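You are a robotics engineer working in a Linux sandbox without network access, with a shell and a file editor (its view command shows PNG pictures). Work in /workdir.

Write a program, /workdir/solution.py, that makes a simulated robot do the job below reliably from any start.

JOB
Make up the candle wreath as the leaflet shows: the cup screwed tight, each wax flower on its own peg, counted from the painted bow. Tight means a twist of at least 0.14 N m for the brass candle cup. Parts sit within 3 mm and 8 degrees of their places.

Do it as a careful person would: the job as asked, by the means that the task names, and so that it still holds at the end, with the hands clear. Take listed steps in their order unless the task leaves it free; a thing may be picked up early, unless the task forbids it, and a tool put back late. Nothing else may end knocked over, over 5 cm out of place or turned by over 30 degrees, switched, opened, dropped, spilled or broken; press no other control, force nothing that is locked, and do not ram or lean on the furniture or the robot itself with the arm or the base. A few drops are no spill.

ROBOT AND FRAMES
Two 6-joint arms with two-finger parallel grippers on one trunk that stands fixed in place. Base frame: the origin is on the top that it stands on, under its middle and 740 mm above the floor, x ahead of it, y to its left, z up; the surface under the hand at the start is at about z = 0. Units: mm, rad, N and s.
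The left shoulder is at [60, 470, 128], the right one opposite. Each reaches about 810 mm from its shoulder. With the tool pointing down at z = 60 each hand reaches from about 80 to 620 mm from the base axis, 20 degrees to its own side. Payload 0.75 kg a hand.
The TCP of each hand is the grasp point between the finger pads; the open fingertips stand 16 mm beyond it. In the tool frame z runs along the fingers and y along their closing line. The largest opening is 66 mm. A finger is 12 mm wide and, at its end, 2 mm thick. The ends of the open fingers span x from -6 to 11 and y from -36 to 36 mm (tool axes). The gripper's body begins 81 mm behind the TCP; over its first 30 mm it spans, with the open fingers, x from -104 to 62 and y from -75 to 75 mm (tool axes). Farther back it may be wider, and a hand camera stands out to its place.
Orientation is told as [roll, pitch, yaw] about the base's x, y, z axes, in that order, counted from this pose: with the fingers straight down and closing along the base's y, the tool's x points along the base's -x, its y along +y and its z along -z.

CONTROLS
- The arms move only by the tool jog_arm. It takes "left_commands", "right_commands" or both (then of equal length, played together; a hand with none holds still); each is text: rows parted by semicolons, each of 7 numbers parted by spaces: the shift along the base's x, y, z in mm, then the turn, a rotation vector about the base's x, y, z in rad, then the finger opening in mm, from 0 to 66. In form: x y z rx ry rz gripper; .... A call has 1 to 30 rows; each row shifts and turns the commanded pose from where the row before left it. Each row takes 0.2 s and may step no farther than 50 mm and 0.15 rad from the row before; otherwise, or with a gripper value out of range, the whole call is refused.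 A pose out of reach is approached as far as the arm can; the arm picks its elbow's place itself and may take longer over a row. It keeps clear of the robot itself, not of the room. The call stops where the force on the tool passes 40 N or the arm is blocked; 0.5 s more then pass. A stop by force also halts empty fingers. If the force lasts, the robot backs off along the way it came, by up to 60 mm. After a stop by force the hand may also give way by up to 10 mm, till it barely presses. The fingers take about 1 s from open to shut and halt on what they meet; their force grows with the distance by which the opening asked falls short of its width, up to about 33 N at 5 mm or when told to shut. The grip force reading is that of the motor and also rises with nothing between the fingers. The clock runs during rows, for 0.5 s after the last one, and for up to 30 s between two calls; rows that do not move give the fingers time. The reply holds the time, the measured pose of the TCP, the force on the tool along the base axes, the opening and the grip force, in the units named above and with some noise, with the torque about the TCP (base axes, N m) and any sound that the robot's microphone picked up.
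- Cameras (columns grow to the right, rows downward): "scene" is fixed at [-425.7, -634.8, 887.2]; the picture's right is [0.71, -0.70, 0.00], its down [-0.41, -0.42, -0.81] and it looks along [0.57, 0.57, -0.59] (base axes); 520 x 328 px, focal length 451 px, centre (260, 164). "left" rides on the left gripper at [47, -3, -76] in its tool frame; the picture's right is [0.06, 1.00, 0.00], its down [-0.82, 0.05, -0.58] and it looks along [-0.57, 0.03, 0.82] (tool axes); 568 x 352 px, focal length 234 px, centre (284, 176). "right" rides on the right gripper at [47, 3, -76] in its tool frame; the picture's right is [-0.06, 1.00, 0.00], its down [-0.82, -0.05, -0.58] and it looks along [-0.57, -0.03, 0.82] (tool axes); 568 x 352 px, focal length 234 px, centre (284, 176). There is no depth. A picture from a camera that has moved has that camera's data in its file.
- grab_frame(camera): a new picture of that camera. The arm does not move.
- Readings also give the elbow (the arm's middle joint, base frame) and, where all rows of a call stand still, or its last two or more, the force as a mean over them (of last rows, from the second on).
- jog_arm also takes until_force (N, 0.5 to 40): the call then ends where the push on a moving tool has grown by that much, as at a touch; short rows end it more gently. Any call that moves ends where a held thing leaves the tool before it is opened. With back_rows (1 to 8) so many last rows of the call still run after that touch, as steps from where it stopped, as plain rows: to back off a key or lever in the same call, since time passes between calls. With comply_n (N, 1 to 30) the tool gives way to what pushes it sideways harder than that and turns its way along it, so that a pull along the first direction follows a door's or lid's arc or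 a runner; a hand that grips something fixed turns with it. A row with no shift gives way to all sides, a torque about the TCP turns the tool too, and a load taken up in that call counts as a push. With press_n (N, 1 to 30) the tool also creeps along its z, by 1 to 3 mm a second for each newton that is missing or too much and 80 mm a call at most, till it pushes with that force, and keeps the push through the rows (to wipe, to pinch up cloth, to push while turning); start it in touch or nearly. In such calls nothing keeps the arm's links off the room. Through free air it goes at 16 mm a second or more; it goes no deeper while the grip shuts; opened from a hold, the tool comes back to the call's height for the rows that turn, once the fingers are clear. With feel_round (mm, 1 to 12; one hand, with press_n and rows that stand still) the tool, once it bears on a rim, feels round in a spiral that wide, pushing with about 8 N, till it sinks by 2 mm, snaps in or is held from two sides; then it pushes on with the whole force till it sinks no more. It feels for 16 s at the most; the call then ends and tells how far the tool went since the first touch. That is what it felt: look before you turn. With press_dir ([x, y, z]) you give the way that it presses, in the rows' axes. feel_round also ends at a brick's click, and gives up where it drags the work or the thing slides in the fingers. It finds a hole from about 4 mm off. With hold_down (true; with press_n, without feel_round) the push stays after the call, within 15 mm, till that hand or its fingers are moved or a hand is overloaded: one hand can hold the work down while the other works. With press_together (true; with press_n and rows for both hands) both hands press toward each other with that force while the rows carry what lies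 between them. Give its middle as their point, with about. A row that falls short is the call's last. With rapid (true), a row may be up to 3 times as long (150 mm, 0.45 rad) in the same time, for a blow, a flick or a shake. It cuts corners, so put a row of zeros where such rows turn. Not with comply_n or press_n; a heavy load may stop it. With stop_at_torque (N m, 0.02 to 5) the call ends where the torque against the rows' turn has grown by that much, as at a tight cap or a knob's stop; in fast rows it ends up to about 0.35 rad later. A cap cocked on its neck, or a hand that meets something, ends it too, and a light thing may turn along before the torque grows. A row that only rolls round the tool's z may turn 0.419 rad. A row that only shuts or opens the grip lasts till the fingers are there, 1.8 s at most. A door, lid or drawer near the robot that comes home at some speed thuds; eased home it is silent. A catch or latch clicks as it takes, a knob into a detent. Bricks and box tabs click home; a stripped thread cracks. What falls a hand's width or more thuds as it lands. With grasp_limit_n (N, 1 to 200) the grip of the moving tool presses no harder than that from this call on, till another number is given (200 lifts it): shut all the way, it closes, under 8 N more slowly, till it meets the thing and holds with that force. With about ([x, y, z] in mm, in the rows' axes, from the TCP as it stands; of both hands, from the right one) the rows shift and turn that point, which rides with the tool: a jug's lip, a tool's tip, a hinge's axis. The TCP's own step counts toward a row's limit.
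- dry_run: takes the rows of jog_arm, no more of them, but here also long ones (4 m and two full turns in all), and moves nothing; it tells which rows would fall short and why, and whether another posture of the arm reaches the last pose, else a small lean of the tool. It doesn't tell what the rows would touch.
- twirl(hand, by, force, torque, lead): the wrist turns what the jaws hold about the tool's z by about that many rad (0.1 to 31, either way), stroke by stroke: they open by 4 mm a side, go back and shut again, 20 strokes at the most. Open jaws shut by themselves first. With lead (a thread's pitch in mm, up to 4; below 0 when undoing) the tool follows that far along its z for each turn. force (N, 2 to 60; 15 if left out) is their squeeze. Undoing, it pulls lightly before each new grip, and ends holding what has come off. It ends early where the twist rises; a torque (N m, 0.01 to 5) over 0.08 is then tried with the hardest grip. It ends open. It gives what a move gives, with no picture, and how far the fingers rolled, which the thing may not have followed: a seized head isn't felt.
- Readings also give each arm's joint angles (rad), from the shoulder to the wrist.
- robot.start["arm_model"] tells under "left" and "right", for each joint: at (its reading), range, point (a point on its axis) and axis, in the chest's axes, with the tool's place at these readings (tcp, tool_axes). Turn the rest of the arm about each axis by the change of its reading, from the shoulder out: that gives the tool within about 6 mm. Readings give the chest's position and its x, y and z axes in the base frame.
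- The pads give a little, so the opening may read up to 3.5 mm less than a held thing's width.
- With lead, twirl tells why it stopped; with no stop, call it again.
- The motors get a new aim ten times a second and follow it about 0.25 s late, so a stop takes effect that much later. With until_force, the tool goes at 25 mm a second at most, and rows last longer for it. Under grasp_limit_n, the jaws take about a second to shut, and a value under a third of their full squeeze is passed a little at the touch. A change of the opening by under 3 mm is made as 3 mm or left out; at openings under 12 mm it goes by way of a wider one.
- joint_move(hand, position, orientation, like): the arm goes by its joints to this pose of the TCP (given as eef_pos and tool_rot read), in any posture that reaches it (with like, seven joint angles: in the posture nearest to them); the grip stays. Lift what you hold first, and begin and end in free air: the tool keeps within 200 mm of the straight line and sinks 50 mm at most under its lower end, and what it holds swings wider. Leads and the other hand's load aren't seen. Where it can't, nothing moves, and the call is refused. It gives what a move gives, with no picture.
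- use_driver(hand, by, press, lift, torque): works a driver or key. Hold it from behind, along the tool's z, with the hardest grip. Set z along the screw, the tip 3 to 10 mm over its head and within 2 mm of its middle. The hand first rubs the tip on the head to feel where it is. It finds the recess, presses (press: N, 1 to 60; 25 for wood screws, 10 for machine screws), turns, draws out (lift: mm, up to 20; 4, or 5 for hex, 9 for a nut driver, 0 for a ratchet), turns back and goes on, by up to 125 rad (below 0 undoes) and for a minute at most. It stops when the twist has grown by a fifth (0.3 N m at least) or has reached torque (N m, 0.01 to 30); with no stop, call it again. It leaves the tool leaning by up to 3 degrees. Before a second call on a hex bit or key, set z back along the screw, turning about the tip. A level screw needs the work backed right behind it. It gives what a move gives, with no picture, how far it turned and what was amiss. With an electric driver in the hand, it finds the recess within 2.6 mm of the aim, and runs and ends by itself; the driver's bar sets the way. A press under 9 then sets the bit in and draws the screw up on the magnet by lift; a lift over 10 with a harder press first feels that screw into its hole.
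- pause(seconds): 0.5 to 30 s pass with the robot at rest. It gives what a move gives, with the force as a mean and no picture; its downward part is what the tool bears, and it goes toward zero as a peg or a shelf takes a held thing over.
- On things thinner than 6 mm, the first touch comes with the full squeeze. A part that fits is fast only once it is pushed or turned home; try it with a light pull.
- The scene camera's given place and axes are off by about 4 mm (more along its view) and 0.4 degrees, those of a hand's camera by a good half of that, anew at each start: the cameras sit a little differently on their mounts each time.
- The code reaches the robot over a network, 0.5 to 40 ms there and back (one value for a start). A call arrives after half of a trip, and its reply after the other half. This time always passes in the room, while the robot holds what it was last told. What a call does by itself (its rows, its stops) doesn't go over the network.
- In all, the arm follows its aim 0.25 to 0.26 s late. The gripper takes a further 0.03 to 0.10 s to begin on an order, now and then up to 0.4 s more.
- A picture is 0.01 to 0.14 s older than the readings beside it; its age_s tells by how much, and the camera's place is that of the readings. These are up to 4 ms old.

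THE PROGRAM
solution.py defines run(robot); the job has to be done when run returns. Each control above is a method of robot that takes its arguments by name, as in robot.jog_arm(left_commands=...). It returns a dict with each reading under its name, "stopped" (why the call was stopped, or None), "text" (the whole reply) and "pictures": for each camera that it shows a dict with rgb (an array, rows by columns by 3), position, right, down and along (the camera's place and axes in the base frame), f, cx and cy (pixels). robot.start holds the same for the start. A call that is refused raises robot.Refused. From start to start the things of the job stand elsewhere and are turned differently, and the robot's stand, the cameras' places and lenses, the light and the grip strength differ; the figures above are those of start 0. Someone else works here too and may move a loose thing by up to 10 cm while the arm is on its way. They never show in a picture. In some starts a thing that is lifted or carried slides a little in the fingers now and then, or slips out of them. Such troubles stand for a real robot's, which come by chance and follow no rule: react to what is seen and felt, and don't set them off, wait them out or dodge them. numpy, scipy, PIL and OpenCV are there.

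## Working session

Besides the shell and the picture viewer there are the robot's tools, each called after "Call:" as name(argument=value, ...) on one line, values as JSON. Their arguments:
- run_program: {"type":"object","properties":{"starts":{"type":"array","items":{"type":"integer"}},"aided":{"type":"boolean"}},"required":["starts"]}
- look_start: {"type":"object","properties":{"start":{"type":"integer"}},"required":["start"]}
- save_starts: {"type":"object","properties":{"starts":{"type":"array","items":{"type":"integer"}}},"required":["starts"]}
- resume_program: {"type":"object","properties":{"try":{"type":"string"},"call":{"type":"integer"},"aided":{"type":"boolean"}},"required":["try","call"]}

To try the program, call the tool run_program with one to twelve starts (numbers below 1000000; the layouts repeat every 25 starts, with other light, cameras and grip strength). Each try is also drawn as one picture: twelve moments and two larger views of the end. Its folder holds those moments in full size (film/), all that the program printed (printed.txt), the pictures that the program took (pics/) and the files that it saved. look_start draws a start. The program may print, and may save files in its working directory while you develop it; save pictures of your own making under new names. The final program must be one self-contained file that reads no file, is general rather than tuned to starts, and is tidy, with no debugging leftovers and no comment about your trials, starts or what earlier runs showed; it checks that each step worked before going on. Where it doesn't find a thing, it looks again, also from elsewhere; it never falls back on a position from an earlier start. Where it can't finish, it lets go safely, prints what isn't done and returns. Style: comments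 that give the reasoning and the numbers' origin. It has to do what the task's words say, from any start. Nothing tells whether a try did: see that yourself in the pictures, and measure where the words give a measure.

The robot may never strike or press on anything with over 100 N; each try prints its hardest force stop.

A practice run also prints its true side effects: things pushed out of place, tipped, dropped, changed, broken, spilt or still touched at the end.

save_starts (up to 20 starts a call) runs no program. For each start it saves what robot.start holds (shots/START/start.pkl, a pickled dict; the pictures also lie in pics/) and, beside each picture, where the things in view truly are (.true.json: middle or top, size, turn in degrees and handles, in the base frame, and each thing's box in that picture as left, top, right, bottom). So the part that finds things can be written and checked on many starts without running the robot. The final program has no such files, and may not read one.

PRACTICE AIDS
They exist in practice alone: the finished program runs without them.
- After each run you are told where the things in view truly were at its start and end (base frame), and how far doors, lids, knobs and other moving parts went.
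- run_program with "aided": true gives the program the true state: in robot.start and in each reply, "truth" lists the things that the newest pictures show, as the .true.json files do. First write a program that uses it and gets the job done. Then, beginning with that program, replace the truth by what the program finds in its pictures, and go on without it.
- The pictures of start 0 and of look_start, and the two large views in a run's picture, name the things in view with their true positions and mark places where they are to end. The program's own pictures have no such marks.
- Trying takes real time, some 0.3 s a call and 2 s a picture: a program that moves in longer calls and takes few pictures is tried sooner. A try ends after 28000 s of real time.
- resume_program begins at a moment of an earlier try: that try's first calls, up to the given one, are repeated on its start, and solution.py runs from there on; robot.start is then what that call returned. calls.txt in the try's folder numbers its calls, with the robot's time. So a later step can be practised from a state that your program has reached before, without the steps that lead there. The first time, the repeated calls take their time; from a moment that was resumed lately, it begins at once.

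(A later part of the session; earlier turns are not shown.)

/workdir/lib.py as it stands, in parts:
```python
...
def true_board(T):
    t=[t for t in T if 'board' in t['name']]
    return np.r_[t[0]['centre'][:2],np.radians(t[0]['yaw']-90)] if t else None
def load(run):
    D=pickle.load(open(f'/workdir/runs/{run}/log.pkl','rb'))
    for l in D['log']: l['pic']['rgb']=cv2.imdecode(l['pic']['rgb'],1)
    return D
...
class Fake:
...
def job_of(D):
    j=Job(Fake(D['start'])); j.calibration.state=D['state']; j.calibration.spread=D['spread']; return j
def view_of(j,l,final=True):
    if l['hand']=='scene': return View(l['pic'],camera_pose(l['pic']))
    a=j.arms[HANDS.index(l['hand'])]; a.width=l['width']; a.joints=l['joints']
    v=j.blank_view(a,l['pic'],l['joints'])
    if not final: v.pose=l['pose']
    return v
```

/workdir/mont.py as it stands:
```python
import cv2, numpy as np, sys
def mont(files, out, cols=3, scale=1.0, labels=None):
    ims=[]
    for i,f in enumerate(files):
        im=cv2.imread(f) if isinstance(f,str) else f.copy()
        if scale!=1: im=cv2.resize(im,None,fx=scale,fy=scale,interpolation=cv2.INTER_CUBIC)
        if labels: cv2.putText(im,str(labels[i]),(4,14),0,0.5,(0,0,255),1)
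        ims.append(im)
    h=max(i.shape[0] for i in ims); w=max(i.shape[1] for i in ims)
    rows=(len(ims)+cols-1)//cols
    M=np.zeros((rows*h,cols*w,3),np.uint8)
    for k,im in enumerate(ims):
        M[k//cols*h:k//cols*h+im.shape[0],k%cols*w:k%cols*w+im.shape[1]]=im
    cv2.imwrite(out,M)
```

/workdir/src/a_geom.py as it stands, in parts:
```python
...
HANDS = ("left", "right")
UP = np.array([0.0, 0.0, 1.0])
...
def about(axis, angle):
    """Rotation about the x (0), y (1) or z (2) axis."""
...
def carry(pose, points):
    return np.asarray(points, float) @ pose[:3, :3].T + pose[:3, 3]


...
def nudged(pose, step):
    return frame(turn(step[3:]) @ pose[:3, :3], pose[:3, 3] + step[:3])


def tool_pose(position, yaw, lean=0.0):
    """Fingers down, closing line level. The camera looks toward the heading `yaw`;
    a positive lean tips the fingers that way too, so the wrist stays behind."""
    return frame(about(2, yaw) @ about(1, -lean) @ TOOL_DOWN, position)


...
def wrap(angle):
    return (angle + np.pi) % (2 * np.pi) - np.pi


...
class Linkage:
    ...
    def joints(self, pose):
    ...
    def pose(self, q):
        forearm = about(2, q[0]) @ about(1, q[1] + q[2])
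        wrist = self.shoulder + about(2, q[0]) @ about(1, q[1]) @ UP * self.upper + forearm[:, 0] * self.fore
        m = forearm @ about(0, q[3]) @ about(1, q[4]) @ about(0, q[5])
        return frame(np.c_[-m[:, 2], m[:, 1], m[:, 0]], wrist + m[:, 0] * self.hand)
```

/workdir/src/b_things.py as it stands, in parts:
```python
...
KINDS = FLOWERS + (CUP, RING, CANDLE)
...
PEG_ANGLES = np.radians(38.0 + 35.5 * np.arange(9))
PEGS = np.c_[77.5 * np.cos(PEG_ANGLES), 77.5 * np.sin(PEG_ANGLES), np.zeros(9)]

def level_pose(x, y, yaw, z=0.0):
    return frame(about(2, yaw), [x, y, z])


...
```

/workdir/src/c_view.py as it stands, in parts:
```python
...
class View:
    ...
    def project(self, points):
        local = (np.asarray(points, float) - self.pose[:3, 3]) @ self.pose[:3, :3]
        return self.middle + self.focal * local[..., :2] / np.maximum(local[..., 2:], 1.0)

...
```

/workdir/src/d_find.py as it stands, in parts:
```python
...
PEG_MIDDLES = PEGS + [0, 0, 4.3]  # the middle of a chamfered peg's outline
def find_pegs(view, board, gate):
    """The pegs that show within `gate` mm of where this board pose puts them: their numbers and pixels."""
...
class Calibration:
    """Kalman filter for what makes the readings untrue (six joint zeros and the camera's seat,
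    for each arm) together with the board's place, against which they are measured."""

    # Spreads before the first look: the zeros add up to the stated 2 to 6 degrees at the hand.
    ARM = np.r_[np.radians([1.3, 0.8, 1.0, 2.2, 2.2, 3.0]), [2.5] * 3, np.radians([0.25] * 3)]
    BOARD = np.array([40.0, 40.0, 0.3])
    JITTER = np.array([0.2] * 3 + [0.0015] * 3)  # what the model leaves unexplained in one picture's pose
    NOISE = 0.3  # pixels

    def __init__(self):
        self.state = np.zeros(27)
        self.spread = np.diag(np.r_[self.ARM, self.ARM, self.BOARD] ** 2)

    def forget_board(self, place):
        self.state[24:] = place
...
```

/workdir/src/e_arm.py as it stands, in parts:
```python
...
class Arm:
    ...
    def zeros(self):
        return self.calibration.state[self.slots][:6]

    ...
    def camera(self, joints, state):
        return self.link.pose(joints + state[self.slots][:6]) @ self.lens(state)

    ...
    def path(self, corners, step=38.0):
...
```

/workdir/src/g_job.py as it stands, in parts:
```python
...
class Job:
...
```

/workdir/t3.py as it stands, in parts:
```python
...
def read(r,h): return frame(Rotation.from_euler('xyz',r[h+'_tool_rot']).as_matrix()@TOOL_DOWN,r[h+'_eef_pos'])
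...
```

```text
     fit 9 13.6 2.12
    board [-48. -48.   0.] 0.0 []
    board [ 6.   -2.   -2.85] 0.45 [8]
  options 55
  look [  1.05 579.31 140.45  -1.96  -0.6 ]
    board [-12.     0.    -8.55] 1.01 [0 1 2 3 6 7 8]
     fit 7 3.8 1.1
  look [  1.2  546.15 127.    -1.46   0.3 ]
    board [-4.   -1.   -2.85] 0.95 [0 1 2 3 4 8]
     fit 6 6.4 1.97
  look [  1.05 526.98 127.    -0.01   0.3 ]
    board [ 0.   -1.    1.42] 0.93 [0 1 2 4 5 6 7 8]
     fit 8 3.6 0.59
  look [  1.03 580.06 140.45   1.96  -0.6 ]
    board [0.   2.   7.12] 0.95 [0 1 2 3 4 5]
     fit 6 4.6 1.18
  look [  0.93 539.5  127.     2.06   0.  ]
    board [-2.   -1.   -1.42] 0.82 [0 1 2 3 4 5 6]
     fit 7 5.3 1.19
right 5 [-0.81  0.06 -0.24  0.05  0.82 -1.08] [-2.81  0.84  1.49] t 60.4
   # 33 jog_arm 64.8 None ['right hand out of reach, approached as far as the arm can: row 19 (row 19: joint 5 at its end (1 is at the shoulder); short by 4.0 mm and 0.052 rad)']
    board [0.  4.  5.7] 1.06 [0 1 2 3 4 5 6 7 8]
     fit 9 5.2 1.07
    board [ -2.     1.   -12.83] 0.44 [1 2 3 4]
    board [-48. -48.   0.] 0.0 []
    board [ -1.     0.   -14.25] 0.02 []
board [ 371.41   67.85 -186.2 ] [366.    72.    -3.26] t 73.8
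t 114.4

start 111: the program ran to its end; ended at 108 s after 66 calls; force stops 0; side effects: none; picture: runs/012_start111/film.png
truly, at the start (base frame, mm): wreath board middle [416.0, 21.0, 15.0], turned 4.0 degrees; wreath rose middle [238.0, 200.0, 20.0], turned -153.0 degrees; wreath succulent middle [114.0, -99.0, 15.0], turned -85.0 degrees; wreath peony middle [201.0, 19.0, 16.0], turned -140.0 degrees; wreath daisy middle [303.0, 263.0, 10.0], turned -97.0 degrees; wreath succulent middle [385.0, 304.0, 15.0], turned -74.0 degrees; wreath rose middle [458.0, -262.0, 20.0], turned -172.0 degrees; wreath blossom middle [130.0, 208.0, 12.0], turned 88.0 degrees; wreath succulent middle [489.0, -147.0, 15.0], turned -174.0 degrees; wreath peony middle [372.0, 175.0, 16.0], turned 8.0 degrees; pillar candle middle [260.0, -206.0, 39.0], turned 20.0 degrees; china drip ring middle [548.0, 347.0, 6.0], turned 49.0 degrees; brass candle cup middle [386.0, -163.0, 13.0], turned 123.0 degrees; candle wreath leaflet middle [645.0, 53.0, 133.0], turned -90.0 degrees; short upright middle [415.0, -537.0, 65.0], turned -90.0 degrees; tall upright middle [465.0, -537.0, 107.0], turned -90.0 degrees
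truly, at the end (base frame, mm): wreath board middle [416.0, 21.0, 15.0], turned 4.0 degrees; wreath rose middle [238.0, 200.0, 20.0], turned -153.0 degrees; wreath succulent middle [114.0, -99.0, 15.0], turned -85.0 degrees; wreath peony middle [201.0, 19.0, 16.0], turned -140.0 degrees; wreath daisy middle [303.0, 263.0, 10.0], turned -97.0 degrees; wreath succulent middle [385.0, 304.0, 15.0], turned -74.0 degrees; wreath rose middle [431.0, -313.0, 20.0], turned -179.0 degrees; wreath blossom middle [130.0, 208.0, 12.0], turned 88.0 degrees; wreath succulent middle [489.0, -147.0, 15.0], turned -174.0 degrees; wreath peony middle [372.0, 175.0, 16.0], turned 8.0 degrees; pillar candle middle [260.0, -206.0, 39.0], turned 20.0 degrees; china drip ring middle [548.0, 347.0, 6.0], turned 49.0 degrees; brass candle cup middle [386.0, -163.0, 13.0], turned 123.0 degrees; header sign middle [290.0, -550.0, 31.0], turned -90.0 degrees; short upright middle [415.0, -537.0, 65.0], turned -90.0 degrees; tall upright middle [465.0, -537.0, 107.0], turned -90.0 degrees
board [ 2.   -7.   -2.79] 1.069898009300232
  options 72
  look [ -0.75 510.42 127.    -2.1    0.3 ]
    board [-7.  15.  11.4] 0.85 [0 3 4 5 6]
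     fit 5 6.3 1.77
  look [ -0.89 577.32 141.63  -1.96  -0.6 ]
    board [ 1.   -1.   -8.55] 0.8 [0 1 2 3 5 6 7 8]
     fit 8 6.0 1.3
  look [ -0.92 425.17 133.22   0.02   0.3 ]
    board [ 3.   -6.   -1.43] 0.96 [0 1 2 4 5 6 7 8]
     fit 8 4.4 0.83
  look [ -0.92 506.92 141.63   1.31  -0.6 ]
    board [ 0.    3.   -4.27] 0.58 [2 3 4 5 6 7]
     fit 6 10.2 1.41
  look [ -1.05 510.85 127.     2.09   0.3 ]
    board [ 2.    5.   -2.85] 0.86 [0 4 5 6 7]
     fit 5 9.1 1.86
left 5 [-0.07  0.11 -0.37  1.36 -1.68  3.44] [ 1.93  1.03 -2.82] t 27.9
    board [ 1.    1.   -4.28] 1.06 [0 1 2 3 4 5 6 7 8]
     fit 9 8.8 1.64
    board [ 2.   0.  -5.7] 0.98 [0 1 2 3 4 5 6 7 8]
     fit 9 8.1 1.58
    board [-48. -48.   0.] 0.0 []
    board [ 7.  12.  -5.7] 0.18 []
  options 56
  look [  0.94 579.48 140.9   -1.96  -0.6 ]
    board [-8.  -6.  -5.7] 0.99 [0 3 4 5 6 7 8]
     fit 7 3.3 1.01
  look [  1.05 542.46 127.    -0.77   0.3 ]
    board [ 0.  -1.  -5.7] 0.82 [1 2 3 4 5 6 7 8]
     fit 8 7.7 1.33
  look [  0.77 546.07 127.     1.46   0.3 ]
    board [-1.    0.   -2.85] 0.99 [0 1 4 5 6 7 8]
     fit 7 8.3 1.35
  look [  0.92 580.1  140.9    1.96  -0.6 ]
    board [ 1.    1.   -2.85] 1.0 [0 1 2 6 7 8]
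     fit 6 0.8 0.4
  look [  0.82 539.57 127.     2.06   0.  ]
    board [ 4.   0.  -5.7] 0.95 [0 1 2 3 7 8]
     fit 6 2.2 0.83
right 5 [-0.43  0.38 -0.73  0.86 -0.96 -0.67] [-0.97  0.87 -1.84] t 58.1
    board [ 2.    1.   -2.85] 0.84 [0 1 2 6 7 8]
     fit 6 3.6 0.92
    board [ 3.    1.   -2.85] 0.92 [0 1 2 3 6 7 8]
     fit 7 5.1 1.21
    board [-48. -48.   0.] 0.0 []
    board [ 19.   -18.     1.43] 0.11 []
board [423.65  21.38 -85.1 ] [416.   21.   -1.5] t 73.3
t 107.9

start 112: the program ran to its end; ended at 115 s after 66 calls; force stops 0; side effects: none; picture: runs/012_start112/film.png
truly, at the start (base frame, mm): wreath board middle [329.0, 12.0, 15.0], turned -95.0 degrees; wreath rose middle [123.0, -6.0, 20.0], turned -55.0 degrees; wreath succulent middle [150.0, -216.0, 15.0], turned 18.0 degrees; wreath peony middle [456.0, -370.0, 16.0], turned 168.0 degrees; wreath daisy middle [293.0, 371.0, 10.0], turned 12.0 degrees; wreath succulent middle [140.0, 88.0, 15.0], turned -76.0 degrees; wreath rose middle [416.0, -293.0, 20.0], turned -176.0 degrees; wreath succulent middle [272.0, -165.0, 15.0], turned -81.0 degrees; wreath peony middle [365.0, 378.0, 16.0], turned -79.0 degrees; pillar candle middle [296.0, -258.0, 39.0], turned 75.0 degrees; china drip ring middle [313.0, 253.0, 6.0], turned -53.0 degrees; brass candle cup middle [442.0, -199.0, 13.0], turned -18.0 degrees; candle wreath leaflet middle [587.0, -39.0, 133.0], turned -90.0 degrees
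truly, at the end (base frame, mm): wreath board middle [329.0, 12.0, 15.0], turned -95.0 degrees; wreath rose middle [123.0, -6.0, 20.0], turned -55.0 degrees; wreath succulent middle [150.0, -216.0, 15.0], turned 18.0 degrees; wreath peony middle [456.0, -370.0, 16.0], turned 168.0 degrees; wreath daisy middle [293.0, 371.0, 10.0], turned 12.0 degrees; wreath succulent middle [140.0, 88.0, 15.0], turned -76.0 degrees; wreath succulent middle [272.0, -165.0, 15.0], turned -81.0 degrees; wreath peony middle [365.0, 378.0, 16.0], turned -79.0 degrees; pillar candle middle [296.0, -258.0, 39.0], turned 75.0 degrees; china drip ring middle [313.0, 253.0, 6.0], turned -53.0 degrees; brass candle cup middle [442.0, -199.0, 13.0], turned -18.0 degrees; short upright middle [365.0, -587.0, 65.0], turned -90.0 degrees; tall upright middle [415.0, -643.0, 107.0], turned -90.0 degrees; header sign middle [240.0, -600.0, 31.0], turned -90.0 degrees; short upright middle [365.0, -643.0, 65.0], turned -90.0 degrees; sign rest middle [240.0, -600.0, 8.0], turned -90.0 degrees
board [ 2.   3.  -3.1] 0.7394379377365112
  options 76
  look [ -0.87 509.8  127.    -2.12   0.3 ]
    board [13.    0.   -1.42] 0.74 [2 3 4 5 6 7 8]
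     fit 7 7.8 1.64
  look [ -1.02 506.59 141.47  -1.31  -0.6 ]
    board [ 3.   -2.   -4.28] 0.95 [0 1 5 6 7 8]
     fit 6 3.4 1.19
  look [ -1.17 457.62 127.     0.79   0.3 ]
    board [1.  1.  5.7] 0.93 [0 2 3 4 5 6 7 8]
     fit 8 13.5 2.04
  look [ -1.05 507.02 141.47   1.31  -0.6 ]
    board [ 0.    0.   -2.85] 0.94 [0 1 4 5 6 7 8]
     fit 7 5.9 1.35
  look [ -1.19 510.17 127.     2.11   0.3 ]
    board [0.   4.   4.28] 0.85 [0 2 3 6 7 8]
     fit 6 6.8 1.15
left 5 [ 0.   -0.03 -0.22 -1.73  0.9   1.13] [ 0.44  0.97 -3.18] t 28.9
    board [2.   6.   2.85] 0.96 [0 3 4 5 6 7 8]
     fit 7 3.4 1.26
    board [ 6.   -3.   -4.28] 0.56 [3 4 5 6 7 8]
     fit 6 7.7 1.24
    board [-48. -48.   0.] 0.0 []
    board [-2.   -8.   -9.97] 0.33 [6 7 8]
  options 76
  look [  1.06 553.41 140.26  -2.6   -0.6 ]
    board [11.   -1.    9.98] 0.77 [0 1 2 3 5 6 7 8]
     fit 8 16.4 2.68
  look [  1.25 532.23 127.    -1.48   0.3 ]
    board [-4.   0.  -5.7] 0.87 [0 2 3 4 5 8]
     fit 6 17.0 2.07
  look [  1.08 446.23 127.    -0.01   0.3 ]
    board [-1.   -2.   -1.42] 0.92 [0 1 2 4 5 6 7 8]
     fit 8 7.1 0.88
  look [  1.06 506.96 140.26   1.31  -0.6 ]
    board [ 1.   -2.   -4.28] 0.9 [0 1 2 3 4 8]
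     fit 6 6.1 1.3
  look [  0.91 510.03 127.     2.11   0.3 ]
    board [1.   6.   2.85] 0.89 [0 1 2 3 4 5 6]
     fit 7 12.0 1.62
right 5 [-0.36 -0.12  0.13  0.81 -0.82  2.12] [-1.21 -0.24  1.88] t 61.8
    board [ 0.    0.   -2.85] 0.83 [0 1 2 3 4 5]
     fit 6 5.5 1.27
    board [2.   3.   8.55] 0.48 [0 1 2 3 4 5]
     fit 6 8.7 1.52
    board [-48. -48.   0.] 0.0 []
    board [-6.   -1.   12.83] 0.31 [1 2]
board [330.89  12.32 174.01] [329.    12.    -3.23] t 77.2
t 115.4

start 113: the program ran to its end; ended at 107 s after 66 calls; force stops 0; side effects: none; picture: runs/012_start113/film.png
truly, at the start (base frame, mm): wreath board middle [357.0, 23.0, 15.0], turned -9.0 degrees; wreath succulent middle [146.0, -12.0, 15.0], turned 40.0 degrees; wreath peony middle [472.0, -335.0, 16.0], turned -78.0 degrees; wreath daisy middle [186.0, 133.0, 10.0], turned 157.0 degrees; wreath succulent middle [305.0, 269.0, 15.0], turned -104.0 degrees; wreath rose middle [376.0, -263.0, 20.0], turned -94.0 degrees; wreath blossom middle [439.0, 258.0, 12.0], turned -150.0 degrees; wreath succulent middle [158.0, -185.0, 15.0], turned -2.0 degrees; wreath peony middle [373.0, 365.0, 16.0], turned 111.0 degrees; pillar candle middle [274.0, -310.0, 39.0], turned -25.0 degrees; china drip ring middle [136.0, 263.0, 6.0], turned -51.0 degrees; brass candle cup middle [217.0, -149.0, 13.0], turned 94.0 degrees; candle wreath leaflet middle [601.0, 2.0, 133.0], turned -89.0 degrees; tall upright middle [415.0, -587.0, 107.0], turned -90.0 degrees; short upright middle [365.0, -587.0, 65.0], turned -90.0 degrees; header sign middle [240.0, -600.0, 31.0], turned -90.0 degrees
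truly, at the end (base frame, mm): wreath board middle [357.0, 23.0, 15.0], turned -9.0 degrees; wreath rose middle [273.0, 349.0, 20.0], turned -110.0 degrees; wreath succulent middle [146.0, -12.0, 15.0], turned 40.0 degrees; wreath peony middle [472.0, -335.0, 16.0], turned -78.0 degrees; wreath daisy middle [186.0, 133.0, 10.0], turned 157.0 degrees; wreath succulent middle [305.0, 269.0, 15.0], turned -104.0 degrees; wreath rose middle [376.0, -263.0, 20.0], turned -94.0 degrees; wreath blossom middle [439.0, 258.0, 12.0], turned -150.0 degrees; wreath succulent middle [158.0, -185.0, 15.0], turned -2.0 degrees; wreath peony middle [373.0, 365.0, 16.0], turned 111.0 degrees; pillar candle middle [274.0, -310.0, 39.0], turned -25.0 degrees; china drip ring middle [136.0, 263.0, 6.0], turned -51.0 degrees; brass candle cup middle [217.0, -149.0, 13.0], turned 94.0 degrees; tall upright middle [415.0, -587.0, 107.0], turned -90.0 degrees; short upright middle [365.0, -587.0, 65.0], turned -90.0 degrees; tall upright middle [415.0, -643.0, 107.0], turned -90.0 degrees
board [-4.   -3.   -4.11] 0.9622742533683777
  options 80
  look [ -0.98 539.8  141.    -2.61  -0.6 ]
    board [ 5.   20.   12.83] 0.8 [0 1 2 5 6 7 8]
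     fit 7 7.9 1.59
  look [ -0.83 509.94 127.    -2.11   0.3 ]
    board [-7.   -4.    8.55] 0.86 [0 1 2 3 4 5 6 7]
     fit 8 9.8 1.78
  look [ -1.13 466.06 127.     0.79   0.3 ]
    board [ 6.   -4.   -4.28] 0.91 [0 1 2 6 7 8]
     fit 6 2.5 0.7
  look [ -1.01 507.17 141.     1.31  -0.6 ]
    board [ 2.    3.   -4.28] 0.78 [1 2 3 4 5 6 7 8]
     fit 8 8.3 1.43
  look [ -1.15 510.38 127.     2.1    0.3 ]
    board [ 2.    0.   -2.85] 0.94 [0 3 4 5 6 7 8]
     fit 7 4.0 1.05
left 5 [-0.28  0.11  0.27  2.76 -2.38 -0.39] [ 1.63  1.24 -1.89] t 29.5
    board [ 2.   -1.   -2.85] 1.1 [0 1 2 3 4 5 6 7 8]
     fit 9 10.5 1.52
    board [2.  5.  5.7] 0.88 [0 1 2 3 4 5 6 7]
     fit 8 8.0 1.57
    board [-48. -48.   0.] 0.0 []
    board [-6.    5.   -9.98] 0.28 [5]
  options 65
  look [  1.24 505.77 131.74  -2.17   0.3 ]
    board [ -8.    -4.   -12.82] 0.78 [3 4 5 6 7 8]
     fit 6 7.2 1.07
  look [  1.19 545.42 127.    -1.47   0.3 ]
    board [-1. 10.  0.] 0.9 [0 1 2 5 6 7 8]
     fit 7 9.2 1.22
  look [  1.03 427.29 131.74  -0.01   0.3 ]
    board [ 6.    6.   -1.43] 1.02 [0 1 2 3 4 5 6 7 8]
     fit 9 10.1 0.91
  look [  0.85 545.5  127.     1.47   0.3 ]
    board [ 0.    1.   -2.85] 0.92 [0 1 2 4 5 6 7]
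     fit 7 70.6 7.74
     fit 6 8.6 0.86
  look [  1.   580.12 140.91   1.96  -0.6 ]
    board [  2.    -3.   -12.82] 0.64 [6 7 8]
right 4 [ 0.34  0.39 -0.16 -2.8   1.85 -4.24] [ 0.99 -1.5  -5.43] t 58.7
   # 33 jog_arm 61.9 None ['right hand out of reach, approached as far as the arm can: row 13 (row 13: joint 5 at its end (1 is at the shoulder); short by 4.0 mm and 0.052 rad)']
    board [ 8.   -2.   -8.55] 0.69 [5 6 7 8]
    board [ 2.   -1.   -2.85] 0.67 [0 1 2 8]
    board [-48. -48.   0.] 0.0 []
    board [-4.  1.  0.] 0.41 [8]
board [356.56  19.54 -99.84] [357.    23.    -1.73] t 71.7
t 107.4
```

```bash
cd /workdir; cat > t11.py <<'E'
from lib import *
import os
for r in sorted(glob.glob('runs/01[12]_*')):
    D=load(os.path.basename(r)); j=job_of(D); st=D['start']
    out=[]
    for a in j.arms:
        q=np.array(st[a.hand+'_joint angles'])[[0,1,3,4,5,6]]
        out.append(np.r_[a.link.shoulder,a.link.upper,a.link.fore,a.link.hand,a.mount[:3,3],st['pictures'][a.hand]['f']])
    print(r[5:],st['chest position'],*[np.round(o,1) for o in out])
E
python3 t11.py; python3 -c "
from lib import *
D=load('012_start104'); L=D['log']
mont([l['pic']['rgb'][...,::-1] for l in L[10:16]],'v/a.png',3,1,[l['tag']+' '+l['hand'] for l in L[10:]])
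"
```

```text
011_start0 [0.2, 0.0, 127.9] [ 60.2 470.  127.9 305.9 299.9 199.7  46.   -2.7 -75.2 233.9] [  60.2 -470.   127.9  305.9  300.   199.7   46.     2.4  -76.3  233.9]
011_start2 [0.0, -0.0, 128.0] [ 60.  470.  128.  305.9 300.  199.8  48.1  -2.8 -75.1 233.9] [  60.  -470.   128.   305.9  300.   199.7   47.5    4.   -76.2  233.9]
012_start101 [-0.1, 0.1, 128.1] [ 59.9 470.1 128.1 305.9 300.1 199.7  46.1  -3.4 -75.1 233.9] [  59.9 -469.9  128.1  305.9  300.   199.7   46.6    1.6  -76.4  233.9]
012_start103 [-0.0, -0.0, 127.9] [ 60.  470.  127.9 305.9 300.1 199.7  47.6  -3.6 -75.3 233.9] [  60.  -470.   127.9  305.9  300.   199.8   48.5    2.7  -76.2  233.9]
012_start104 [-0.2, 0.1, 128.0] [ 59.8 470.1 128.  305.9 300.  199.7  47.8  -2.  -75.2 233.9] [  59.8 -469.9  128.   305.9  300.   199.7   47.4    4.   -76.4  233.9]
012_start105 [0.0, 0.0, 128.2] [ 60.  470.  128.2 305.9 300.  199.7  46.8  -1.6 -75.3 233.9] [  60.  -470.   128.2  305.9  300.   199.7   46.     3.1  -76.3  233.9]
012_start106 [-0.0, -0.1, 128.0] [ 60.  469.9 128.  305.8 300.  199.7  46.1  -3.7 -75.2 233.9] [  60.  -470.1  128.   305.9  300.   199.7   46.8    1.6  -76.5  233.9]
012_start107 [0.2, 0.0, 127.9] [ 60.2 470.  127.9 305.9 300.  199.7  47.8  -3.3 -75.4 233.9] [  60.2 -470.   127.9  305.9  300.   199.7   47.7    3.3  -76.3  233.9]
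012_start108 [-0.0, 0.1, 127.9] [ 60.  470.1 127.9 305.9 300.1 199.7  45.9  -3.  -75.1 233.9] [  60.  -469.9  127.9  305.9  300.   199.7   46.2    2.2  -76.1  233.9]
012_start109 [-0.0, -0.1, 128.1] [ 60.  469.9 128.1 305.9 299.9 199.8  46.3  -2.4 -75.5 233.9] [  60.  -470.1  128.1  305.8  300.   199.8   46.3    2.4  -76.2  233.9]
012_start110 [-0.1, -0.0, 127.8] [ 59.9 470.  127.8 305.9 300.  199.7  46.   -3.1 -75.3 233.9] [  59.9 -470.   127.8  305.9  300.   199.7   46.7    1.9  -76.4  233.9]
012_start111 [-0.0, 0.1, 128.0] [ 60.  470.1 128.  305.9 300.  199.7  46.2  -1.9 -75.3 233.9] [  60.  -469.9  128.   305.9  300.   199.7   45.8    2.8  -76.4  233.9]
012_start112 [-0.1, 0.1, 127.9] [ 59.9 470.1 127.9 305.9 300.  199.7  46.6  -3.  -75.2 233.9] [  59.9 -469.9  127.9  305.9  300.   199.7   47.3    2.   -76.2  233.9]
012_start113 [-0.1, 0.0, 128.0] [ 59.9 470.  128.  305.9 300.  199.7  47.4  -1.9 -75.2 233.9] [  59.9 -470.   128.   305.9  300.1  199.7   46.2    3.6  -76.2  233.9]
```

View /workdir/v/a.png

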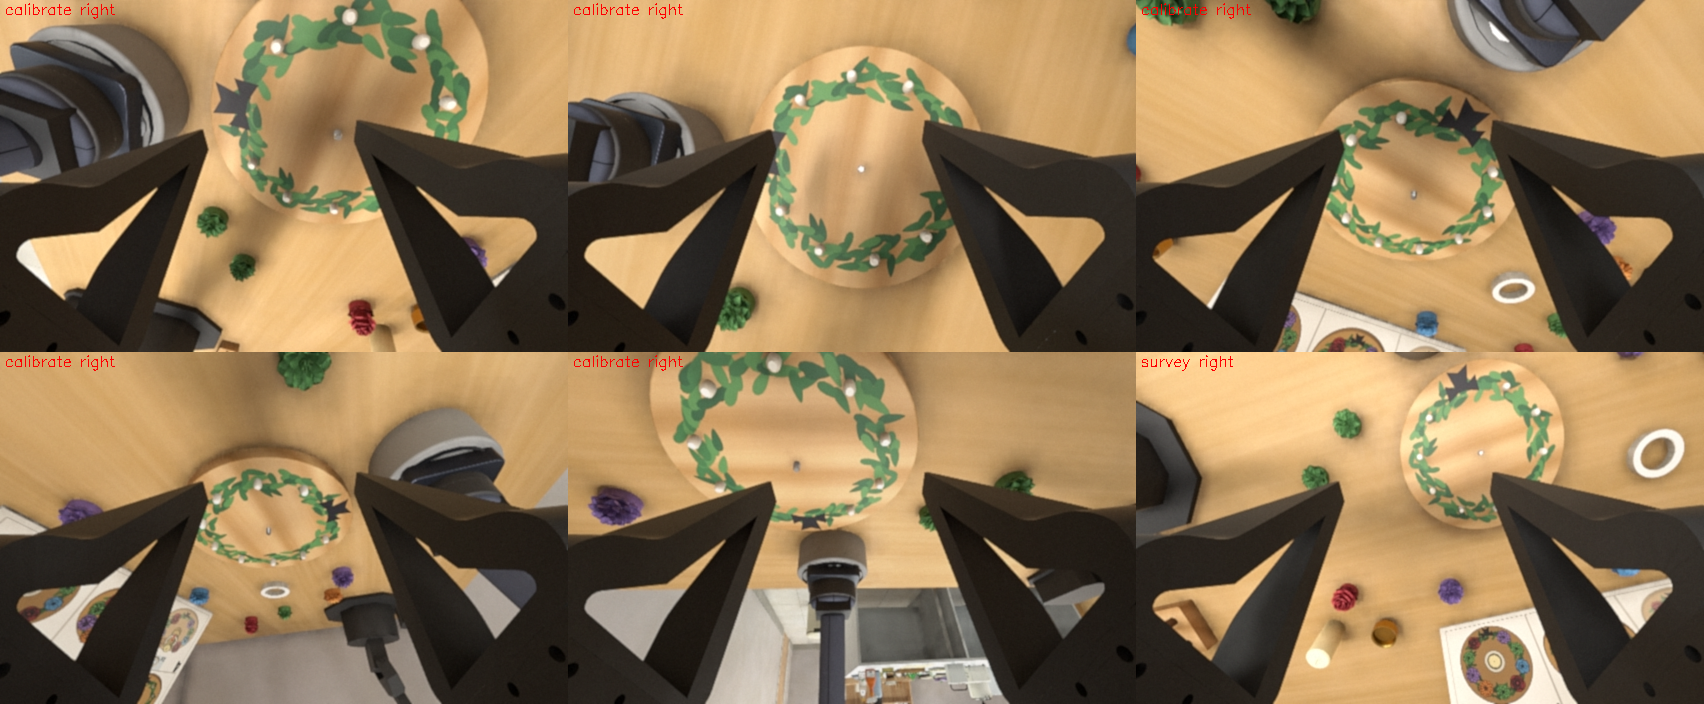

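```bash
cd /workdir; cat > t12.py <<'E'
from lib import *
import os
from scipy.optimize import least_squares
obs={}
for r in sorted(glob.glob('runs/012_*')):
    D=load(os.path.basename(r)); j=job_of(D); O=[]
    for l in D['log']:
        if l['hand']=='scene': continue
        v=view_of(j,l); n,px=find_pegs(v,level_pose(*D['state'][24:],20),8)
        if len(n)>=3: O.append((HANDS.index(l['hand']),l['joints'],n,px,l['tag']))
    obs[r]=(D['start'],D['state'],true_board(D['log'][0]['truth']),O)
for k in obs: obs[k][0]['pictures']={h:{a:b for a,b in p.items() if a!='rgb'} for h,p in obs[k][0]['pictures'].items()}
pickle.dump(obs,open('obs.pkl','wb'))
E
python3 t12.py; cat > t13.py <<'E'
from lib import *
from scipy.optimize import least_squares
obs=pickle.load(open('obs.pkl','rb'))
def torques(L,q):
    # rough gravity levers for joints 2..6
    T=L.pose(q); out=[]
    com=carry(T,[-10,0,-110]); wrist=carry(T,[0,0,-200]); el=L.shoulder+about(2,q[0])@about(1,q[1])@UP*L.upper
    lev=lambda j,f:(f(q+np.eye(6)[j]*1e-4)[2]-f(q)[2])/1e-4
    fc=lambda q:carry(L.pose(q),[-10,0,-110]); fw=lambda q:carry(L.pose(q),[0,0,-300*0-200]); fe=lambda q:L.shoulder+about(2,q[0])@about(1,q[1])@UP*L.upper
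    return -np.array([0,(lev(1,fc)+lev(1,fw)*.7+lev(1,fe))/1000,(lev(2,fc)+lev(2,fw)*.7)/700,lev(3,fc)/100,lev(4,fc)/100,0])
def fit(key,ext,verbose=False):
    st,s0,tb,O=obs[key]; j=Job(Fake(st)); C=Calibration
    tq=[torques(j.arms[h].link,q) for h,q,n,px,tag in O]
    sig=np.r_[C.ARM*np.r_[[2]*6,[1]*3,[2]*3],C.ARM*np.r_[[2]*6,[1]*3,[2]*3],.4,.4,.006]; mean=np.r_[np.zeros(24),tb]
    E=len(ext)
    def pred(x,i,jit=np.zeros(6)):
        h,q,n,px,tag=O[i]; a=j.arms[h]; e=dict(zip(ext,x[27:]))
        dq=np.array([e.get(f's{k}',0) for k in range(6)])*tq[i]*.01
        cam=nudged(a.camera(q+dq,x),jit); P=(carry(level_pose(*x[24:27],20+e.get('z',0)),PEG_MIDDLES[n]*(1+.01*e.get('sc',0)))-cam[:3,3])@cam[:3,:3]
        u=P[:,:2]/P[:,2:]; u=u*(1+.01*e.get(f'f{h}',0)+.01*e.get(f'k{h}',0)*(u**2).sum(1,keepdims=True))
        return (u*233.9+[283.5+e.get(f'cx{h}',0),175.5+e.get(f'cy{h}',0)]-px).ravel()
    x0=np.r_[s0[:24],tb[:2],s0[26],np.zeros(E)]; mean[26]=s0[26]+wrap(tb[2]-s0[26])
    W=[]
    for i in range(len(O)):
        J=np.array([(pred(x0,i,s*1e-4)-pred(x0,i))/1e-4 for s in np.eye(6)]).T
        W.append(np.linalg.inv(np.linalg.cholesky((J*C.JITTER**2)@J.T+.09*np.eye(len(J)))))
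    f=lambda x:np.r_[np.concatenate([W[i]@pred(x,i) for i in range(len(O))]),(x[:27]-mean)/sig,x[27:]/2]
    r=least_squares(f,x0,loss='soft_l1',f_scale=2,max_nfev=12,x_scale=np.r_[sig,np.ones(E)])
    n=sum(len(w) for w in W)
    print(key[-3:],n,'chi2',round(2*r.cost),np.degrees(r.x[:6]).round(1),r.x[6:9].round(1),np.degrees(r.x[9:12]).round(1),'|',np.degrees(r.x[12:18]).round(1),r.x[18:21].round(1),np.degrees(r.x[21:24]).round(1),r.x[27:].round(1))
np.set_printoptions(linewidth=250)
if __name__=='__main__':
  for ext in ([],['s1','s2','s3','s4','z','f0','f1','k0','k1']):
    print(ext)
    for k in obs: fit(k,ext)
E
time python3 t13.py
```

```text
[]
101 228 chi2 214 [-0.4  0.1  0.3 -0.1 -2.4 -1.6] [-0.7  0.9  0.9] [ 0.2 -0.1 -0. ] | [-0.5 -0.1 -0.   0.2 -0.3 -1.8] [ 1.2 -2.6 -2.2] [ 0.2 -0.1  0.1] []
103 206 chi2 108 [-0.1  0.1  0.1  0.6 -0.4 -1.8] [-0.3 -1.4 -1.1] [0.  0.3 0. ] | [ 1.6  0.3 -0.1 -4.4 -1.   1.8] [-0.5  0.9  1.7] [-0.2  0.6 -0. ] []
104 228 chi2 329 [ 1.5 -0.1  0.  -2.7  1.1 -2.8] [-1.1  0.1  4.3] [ 0.1  0.  -0. ] | [-2.5 -1.1  1.3  6.2  0.6 -5.2] [1.3 1.5 0.1] [ 0.1 -0.  -0.1] []
105 216 chi2 199 [-1.   0.2 -0.1  3.1 -1.4 -1.7] [0.4 0.  0.7] [ 0.3 -0.1 -0. ] | [-0.5 -0.4 -0.1  2.3 -1.2  0.5] [ 3.4  0.3 -5.3] [-0.2  0.2  0. ] []
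106 198 chi2 178 [-1.2  0.6 -0.6  2.   0.  -1.1] [-1.4 -1.4 -1.5] [0. 0. 0.] | [ 0.   0.5 -0.4 -2.1  2.   0.6] [ 1.3 -1.  -0.9] [0.1 0.2 0. ] []
107 236 chi2 160 [-1.3  0.5 -0.3  2.9 -1.4  0.8] [ 4.2  0.9 -1.4] [-0.2  0.  -0. ] | [-1.7  0.   0.   2.5  2.1 -1.2] [ 0.8 -1.8  2.6] [-0.2  0.1  0. ] []
108 220 chi2 126 [ 0.6 -0.2  0.2 -1.   0.7 -2.3] [ 1.7 -0.8 -3.6] [0.1 0.3 0. ] | [-0.3 -0.1  0.2  0.6  0.5  4.8] [-2.5 -0.   2. ] [0.1 0.2 0. ] []
109 228 chi2 130 [-1.3  0.2 -0.2  3.  -0.1  0.7] [ 0.7 -1.5 -0.1] [-0.1  0.1  0. ] | [ 0.6  0.  -0.2 -1.5  0.5  0.8] [-0.8 -0.4  2.8] [-0.  -0.2  0. ] []
110 236 chi2 177 [-0.6 -0.4  0.4  0.1 -2.2 -1.4] [-1.1 -1.2 -0.8] [-0.   0.1  0. ] | [-0.6 -0.2  0.1  0.   0.6 -0.8] [-2.9  0.8  2.3] [-0.1  0.2 -0. ] []
111 246 chi2 164 [-0.6 -0.  -0.2  1.3 -1.7  3.5] [ 2.1  1.2 -2.6] [ 0.2  0.1 -0. ] | [-0.3  0.  -0.1  0.9 -1.1 -0.5] [-0.8  1.1 -2. ] [ 0.1  0.  -0. ] []
112 208 chi2 132 [ 0.8 -0.2  0.1 -1.6  0.8  1.4] [ 0.7  1.1 -3.2] [ 0.   0.3 -0. ] | [-0.2 -0.4  0.5  0.9 -0.9  2.5] [-1.  -0.2  2.6] [-0.3 -0.1  0. ] []
113 210 chi2 141 [-1.7  0.1  0.2  2.7 -2.3 -1. ] [ 1.7  0.6 -1.5] [-0.   0.1 -0. ] | [ 0.4  0.4 -0.3 -2.8  1.8 -4.5] [ 0.7 -1.9 -5. ] [0.2 0.6 0. ] []
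['s1', 's2', 's3', 's4', 'z', 'f0', 'f1', 'k0', 'k1']
101 228 chi2 189 [-0.6 -0.3  0.7 -0.1 -2.3 -1.8] [-1.6  0.5  1.9] [ 0.2  0.  -0. ] | [-0.3 -0.5  0.5  0.2 -0.2 -1.7] [ 0.3 -2.5 -1.6] [0.2 0.  0.1] [ 0.4 -1.   0.6 -0.1  1.2 -0.5 -0.3 -0.1 -0.3]
103 206 chi2 97 [-0.1  0.3  0.8  0.6 -0.5 -1.8] [-0.4 -1.4 -0.5] [-0.   0.3  0. ] | [ 1.6  0.7  0.4 -4.4 -0.9  1.9] [-0.3  0.8  1.6] [-0.2  0.5 -0. ] [-0.1 -1.7  0.1 -0.3 -1.5 -0.1 -0.2 -0.4 -0.3]
104 228 chi2 227 [ 1.5 -0.9  0.9 -2.7  1.  -2.7] [-1.8  0.2  6. ] [ 0.1  0.1 -0. ] | [-2.3 -1.2  1.5  6.3  0.3 -4.9] [-1.1  1.6  1.1] [ 0.2  0.4 -0.1] [ 0.8 -0.8  1.5 -0.1 -1.2 -0.3 -1.2 -0.2  0. ]
105 216 chi2 224 [-1.5 -0.1  0.2  3.1 -1.5 -2.1] [ 0.3 -0.5  0.8] [0.3 0.  0. ] | [-0.3 -1.   0.9  2.4 -1.3  0.8] [ 2.7  0.5 -4.3] [-0.2  0.2 -0. ] [ 0.2 -0.2  0.5 -0.6  0.4  0.1 -0.8 -0.2 -0.4]
106 198 chi2 135 [-1.1  1.4 -0.6  2.   0.1 -1. ] [-1.6 -1.4 -0.8] [-0.  -0.2  0. ] | [-0.1  1.3 -0.2 -2.1  2.   0.5] [ 0.7 -1.1  0.2] [0.2 0.1 0. ] [-0.8 -0.9 -0.3  0.5 -1.2 -0.3 -0.6 -0.4 -0.4]
107 236 chi2 140 [-1.3  0.4  0.2  2.9 -1.2  0.7] [ 3.7  0.7 -1.7] [-0.2  0.  -0. ] | [-1.7 -0.1  0.5  2.5  2.3 -1.1] [ 0.3 -1.6  2.5] [-0.1  0.1  0. ] [ 0.1 -1.5 -0.1 -0.   2.1 -0.3 -0.3 -0.3 -0.3]
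108 220 chi2 109 [ 0.6 -0.1  0.4 -1.   0.7 -2.3] [ 1.7 -0.9 -2.9] [0.1 0.3 0. ] | [-0.3  0.2  0.4  0.5  0.6  4.8] [-2.6 -0.2  3.2] [0.1 0.1 0. ] [-0.3 -0.8  0.5  0.2 -0.3 -0.  -0.3 -0.2 -0.3]
109 228 chi2 104 [-1.2  0.7  0.1  3.  -0.   0.6] [ 0.1 -1.5  0.8] [-0.2  0.1  0.1] | [ 0.6  0.6 -0.1 -1.5  0.7  0.8] [-1.8 -0.5  4.1] [ 0.  -0.2  0. ] [-0.5 -1.2  0.2 -0.  -0.5 -0.3 -0.9 -0.7 -0.4]
110 236 chi2 155 [-0.7 -0.8  0.9  0.  -2.2 -1.6] [-1.9 -1.3  0. ] [0.  0.2 0. ] | [-0.5 -0.4  0.4  0.   0.8 -0.8] [-3.2  0.8  2.8] [-0.1  0.2 -0. ] [ 0.1 -0.7  0.6 -0.3  1.3 -0.7 -0.2  0.3 -0.1]
111 246 chi2 140 [-0.7 -0.3  0.2  1.3 -1.5  3.5] [ 1.4  1.1 -1.5] [ 0.3  0.2 -0. ] | [-0.3 -0.3  0.4  0.9 -1.  -0.4] [-1.8  1.  -0.5] [ 0.1  0.1 -0. ] [ 0.1 -1.1  0.6 -0.1  1.3 -0.4 -0.7 -0.2  0.1]
112 208 chi2 108 [ 0.8 -0.4  0.5 -1.6  0.8  1.4] [ 0.3  1.1 -1.7] [ 0.   0.3 -0. ] | [-0.2 -0.5  0.8  0.9 -0.8  2.5] [-2.  -0.4  3.6] [-0.3  0.   0. ] [-0.  -0.8  0.7 -0.2  0.9 -0.3 -0.6 -0.3 -0.1]
113 210 chi2 120 [-1.6  0.5  0.7  2.7 -2.3 -1. ] [0.4 0.7 0.3] [-0.   0.1 -0. ] | [ 0.4  0.9 -0.  -2.8  1.9 -4.6] [ 0.8 -1.9 -4. ] [0.2 0.4 0. ] [-0.5 -1.2  0.4  0.4 -1.3 -1.   0.  -0.3  0. ]
real	0m12.762s
user	0m14.455s
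sys	0m0.044s
```

```bash
cd /workdir; cat > t14.py <<'E'
from lib import *
from t13 import torques,obs
C=Calibration
def system(key,ext,e0,x0=None,per=()):
    st,s0,tb,O=obs[key]; j=Job(Fake(st))
    tq=[torques(j.arms[h].link,q) for h,q,n,px,tag in O]
    A=C.ARM*np.r_[[1.3]*6,[1]*3,[1.2]*3]
    sig=np.r_[A,A,.4,.4,.006,[p[1] for p in per]]; mean=np.r_[np.zeros(24),tb,np.zeros(len(per))]; mean[26]=s0[26]+wrap(tb[2]-s0[26]); N=len(sig)
    def pred(x,i,jit=np.zeros(6)):
        h,q,n,px,tag=O[i]; a=j.arms[h]; e=dict(zip(ext,x[N:]))
        for k,(name,_) in enumerate(per):
            if name[-1]==str(h): e[name[:-2]]=e.get(name[:-2],0)+x[27+k]
        dq=np.array([e.get(f's{k}',0) for k in range(6)])*tq[i]*.01+np.array([e.get(f'b{k}',0) for k in range(6)])*np.tanh(tq[i]*10)*.01
        cam=nudged(a.camera(q+dq,x),jit); P=(carry(level_pose(*x[24:27],20+e.get('z',0)),PEG_MIDDLES[n]*(1+.01*e.get('sc',0)))-cam[:3,3])@cam[:3,:3]
        u=P[:,:2]/P[:,2:]; u=u*(1+.01*e.get('f',0)+.01*e.get('k',0)*(u**2).sum(1,keepdims=True))
        return (u*233.9+[283.5+e.get('cx',0),175.5+e.get('cy',0)]-px).ravel()
    x=np.r_[np.r_[s0[:24],mean[24:]] if x0 is None else x0,e0]
    H=np.diag(np.r_[sig**-2.,np.zeros(len(ext))]); g=np.r_[(x[:N]-mean)/sig**2,np.zeros(len(ext))]; chi=(((x[:N]-mean)/sig)**2).sum()
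    for i in range(len(O)):
        r=pred(x,i); J=np.array([(pred(x,i,s*1e-4)-r)/1e-4 for s in np.eye(6)]).T
        W=np.linalg.inv(np.linalg.cholesky((J*C.JITTER**2)@J.T+.25**2*np.eye(len(J))))
        J=W@np.array([(pred(x+s*1e-4,i)-r)/1e-4 for s in np.eye(len(x))]).T; r=W@r; w=1/(1+(r/3)**2)
        H+=J.T@(J*w[:,None]); g+=J.T@(r*w); chi+=(9*np.log1p(r*r/9)).sum()
    return x[:N],H,g,chi,N
def shared(ext,per=()):
    e=np.zeros(len(ext)); X={k:None for k in obs}
    for it in range(4):
        S=np.eye(len(ext))/4; b=e/4; keep={}
        for k in obs:
            x,H,g,chi,N=system(k,ext,e,X[k],per); Ai=np.linalg.inv(H[:N,:N]); S+=H[N:,N:]-H[N:,:N]@Ai@H[:N,N:]; b=b+g[N:]-H[N:,:N]@Ai@g[:N]; keep[k]=(x,Ai,H[:N,N:],g[:N],chi)
        de=-np.linalg.solve(S,b) if len(ext) else e; e=e+de
        for k,(x,Ai,B,g,chi) in keep.items(): X[k]=x-Ai@(g+B@de)
    print([int(v[4]) for v in keep.values()],int(sum(v[4] for v in keep.values())),*[f'{n}={v:.2f}±{s:.2f}' for n,v,s in zip(ext,e,np.sqrt(np.diag(np.linalg.inv(S))))])
    X=np.array(list(X.values())); A=np.r_[X[:,:12],X[:,12:24]]*np.r_[[57.3]*6,1,1,1,[57.3]*3]; print('   mean',A.mean(0),'sd',A.std(0),X[:,27:].std(0))
if __name__=='__main__':
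    shared([])
    shared(['s1','s2','s3','s4'])
    shared(['s1','s2','s3','s4','b3','b4','z','sc','f','k','cx','cy'])
    shared(['s1','s2','s3','s4','z','sc','f','k'],[(n+'_'+h,s) for n,s in (('f',1),('k',1)) for h in '01'])
    shared(['s1','s2','s3','s4','z','sc','f','k'],[(n+'_'+h,s) for n,s in (('s3',.5),('s4',.5),('s2',.5)) for h in '01'])
E
time python3 t14.py
```

```text
[301, 144, 371, 286, 238, 207, 162, 167, 240, 273, 168, 195] 2758
   mean [-0.38 -0.08  0.16  0.54 -0.26 -0.43  0.36 -0.21 -0.41  0.02  0.1  -0.  ] sd [0.98 0.43 0.46 2.32 1.35 2.25 1.67 1.16 2.51 0.16 0.2  0.02] []
[279, 144, 354, 272, 252, 197, 152, 158, 219, 246, 150, 197] 2626 s1=0.16±0.05 s2=-1.48±0.23 s3=0.65±0.07 s4=0.16±0.09
   mean [-0.37 -0.26  0.75  0.54 -0.22 -0.44  0.25 -0.25  0.27  0.02  0.12  0.  ] sd [0.98 0.42 0.47 2.31 1.36 2.25 1.64 1.17 2.51 0.16 0.2  0.02] []
[254, 128, 342, 250, 240, 169, 135, 146, 206, 219, 131, 188] 2414 s1=0.12±0.05 s2=-0.52±0.26 s3=0.57±0.23 s4=-0.71±0.26 b3=-0.11±0.05 b4=0.17±0.05 z=0.79±0.35 sc=-0.56±0.05 f=-0.03±0.08 k=-0.09±0.04 cx=-0.04±0.09 cy=0.64±0.14
   mean [-0.37 -0.11  0.24  0.54 -0.17 -0.43 -0.5  -0.29 -0.05  0.02  0.04  0.  ] sd [0.99 0.42 0.47 2.32 1.36 2.25 1.63 1.15 2.43 0.16 0.19 0.02] []
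[254, 129, 332, 247, 238, 172, 133, 150, 204, 221, 130, 174] 2389 s1=0.10±0.05 s2=-0.68±0.25 s3=0.33±0.09 s4=0.15±0.11 z=0.30±0.33 sc=-0.54±0.05 f=-0.23±0.22 k=-0.07±0.21
   mean [-0.38 -0.09  0.32  0.54 -0.19 -0.44 -0.67 -0.29  0.77  0.02  0.14  0.  ] sd [0.98 0.4  0.45 2.32 1.35 2.26 1.66 1.13 2.48 0.16 0.18 0.02] [0.32 0.5  0.24 0.2 ]
[249, 127, 336, 243, 221, 170, 137, 151, 196, 213, 126, 177] 2352 s1=0.10±0.05 s2=-0.71±0.27 s3=0.39±0.14 s4=0.14±0.15 z=0.37±0.32 sc=-0.54±0.05 f=-0.21±0.07 k=-0.07±0.04
   mean [-0.37 -0.11  0.34  0.54 -0.19 -0.43 -0.65 -0.26  0.73  0.02  0.15  0.  ] sd [0.98 0.49 0.45 2.32 1.36 2.25 1.63 1.14 2.39 0.16 0.19 0.02] [0.39 0.47 0.3  0.37 0.16 0.28]
real	0m22.676s
user	0m22.828s
sys	0m0.036s
```

```bash
cd /workdir; sed -i 's/77.5 \* np.cos(PEG_ANGLES), 77.5 \* np.sin(PEG_ANGLES)/77.1 * np.cos(PEG_ANGLES), 77.1 * np.sin(PEG_ANGLES)/' src/b_things.py
python3 - <<'E'
s=open('t12.py').read()
s=s.replace("for l in D['log']:\n","prev={a.hand:a.link.joints(tool_pose([300,440*a.side,260],0)) for a in j.arms}\n    for l in D['log']:\n")
s=s.replace("        if len(n)>=3: O.append((HANDS.index(l['hand']),l['joints'],n,px,l['tag']))","        if len(n)>=3 and not l['tag'].startswith('over'): O.append((HANDS.index(l['hand']),l['joints'],n,px,np.sign(l['joints']-prev[l['hand']])))\n        prev[l['hand']]=l['joints']")
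open('t12.py','w').write(s)
s=open('t14.py').read()
s=s.replace("*np.tanh(tq[i]*10)*.01","*np.tanh(tq[i]*10)*.01+np.array([e.get(f'd{k}',0) for k in range(6)])*tag*.001")
s=s[:s.index("    shared([])")]+"""    shared([]); shared([f'd{k}' for k in range(6)]+['s1','s2','s3','s4','sc'])
    shared(['s1','s2','s3','s4','sc'],[(f'd{k}_{h}',2) for k in (0,3,5) for h in '01'])
"""
open('t14.py','w').write(s)
E
python3 t12.py; python3 t14.py
```

```text
[249, 116, 281, 241, 208, 160, 122, 119, 203, 209, 132, 172] 2218
   mean [-0.37  0.04  0.02  0.54 -0.21 -0.45 -0.29 -0.24  0.07  0.03  0.13  0.  ] sd [0.98 0.48 0.56 2.31 1.37 2.26 1.65 1.13 2.41 0.17 0.18 0.02] []
[232, 120, 264, 228, 217, 159, 122, 123, 193, 188, 126, 175] 2154 d0=0.20±0.09 d1=-0.11±0.11 d2=-0.07±0.14 d3=-0.56±0.19 d4=-0.35±0.17 d5=-0.16±0.19 s1=0.20±0.06 s2=-0.37±0.43 s3=0.21±0.09 s4=0.19±0.12 sc=-0.11±0.06
   mean [-0.37 -0.16  0.18  0.54 -0.18 -0.47 -0.53 -0.28  0.88  0.02  0.14  0.  ] sd [0.99 0.47 0.55 2.31 1.37 2.27 1.65 1.08 2.42 0.17 0.18 0.02] []
[227, 116, 247, 217, 217, 154, 121, 119, 175, 175, 120, 169] 2064 s1=0.21±0.05 s2=-0.35±0.43 s3=0.30±0.09 s4=0.28±0.12 sc=-0.05±0.06
   mean [-0.37 -0.19  0.2   0.54 -0.19 -0.45 -0.46 -0.29  0.85  0.03  0.14  0.  ] sd [0.99 0.53 0.57 2.31 1.36 2.25 1.63 1.09 2.35 0.17 0.19 0.02] [0.35 0.61 1.11 1.16 0.68 0.71]
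```

```bash
cd /workdir; python3 - <<'E'
s=open('src/d_find.py').read()
s=s.replace("np.r_[np.radians([1.3, 0.8, 1.0, 2.2, 2.2, 3.0]), [2.5] * 3, np.radians([0.25] * 3)]","np.r_[np.radians([1.2, 0.6, 0.6, 2.5, 1.7, 2.5]), [2.0, 2.0, 2.7], np.radians([0.25] * 3)]")
s=s.replace("[0.2] * 3 + [0.0015] * 3","[0.25] * 3 + [0.002] * 3")
open('src/d_find.py','w').write(s)
E
cat > t15.py <<'E'
from lib import *
import os
crops={k.name:[] for k in KINDS}
for r in sorted(glob.glob('runs/01[12]_*')):
    D=load(os.path.basename(r)); j=job_of(D); seen=set()
    for l in D['log']:
        if not l['tag'].startswith('over'): continue
        n=l['tag'][5:]
        if n in seen: continue
        seen.add(n); v=view_of(j,l); k=[k for k in KINDS if k.name==n][0]
        c=v.project([*l['tool'][:2,3],k.height/2]).astype(int); im=cv2.copyMakeBorder(l['pic']['rgb'],70,70,70,70,cv2.BORDER_CONSTANT)
        crops[n].append(im[c[1]+5:c[1]+135,c[0]+5:c[0]+135,::-1])
mont([c for k in KINDS for c in (crops[k.name]+[np.zeros((130,130,3),np.uint8)]*14)[:14]],'v/a.png',14)
E
python3 t15.py
```

```text
(no output)
```

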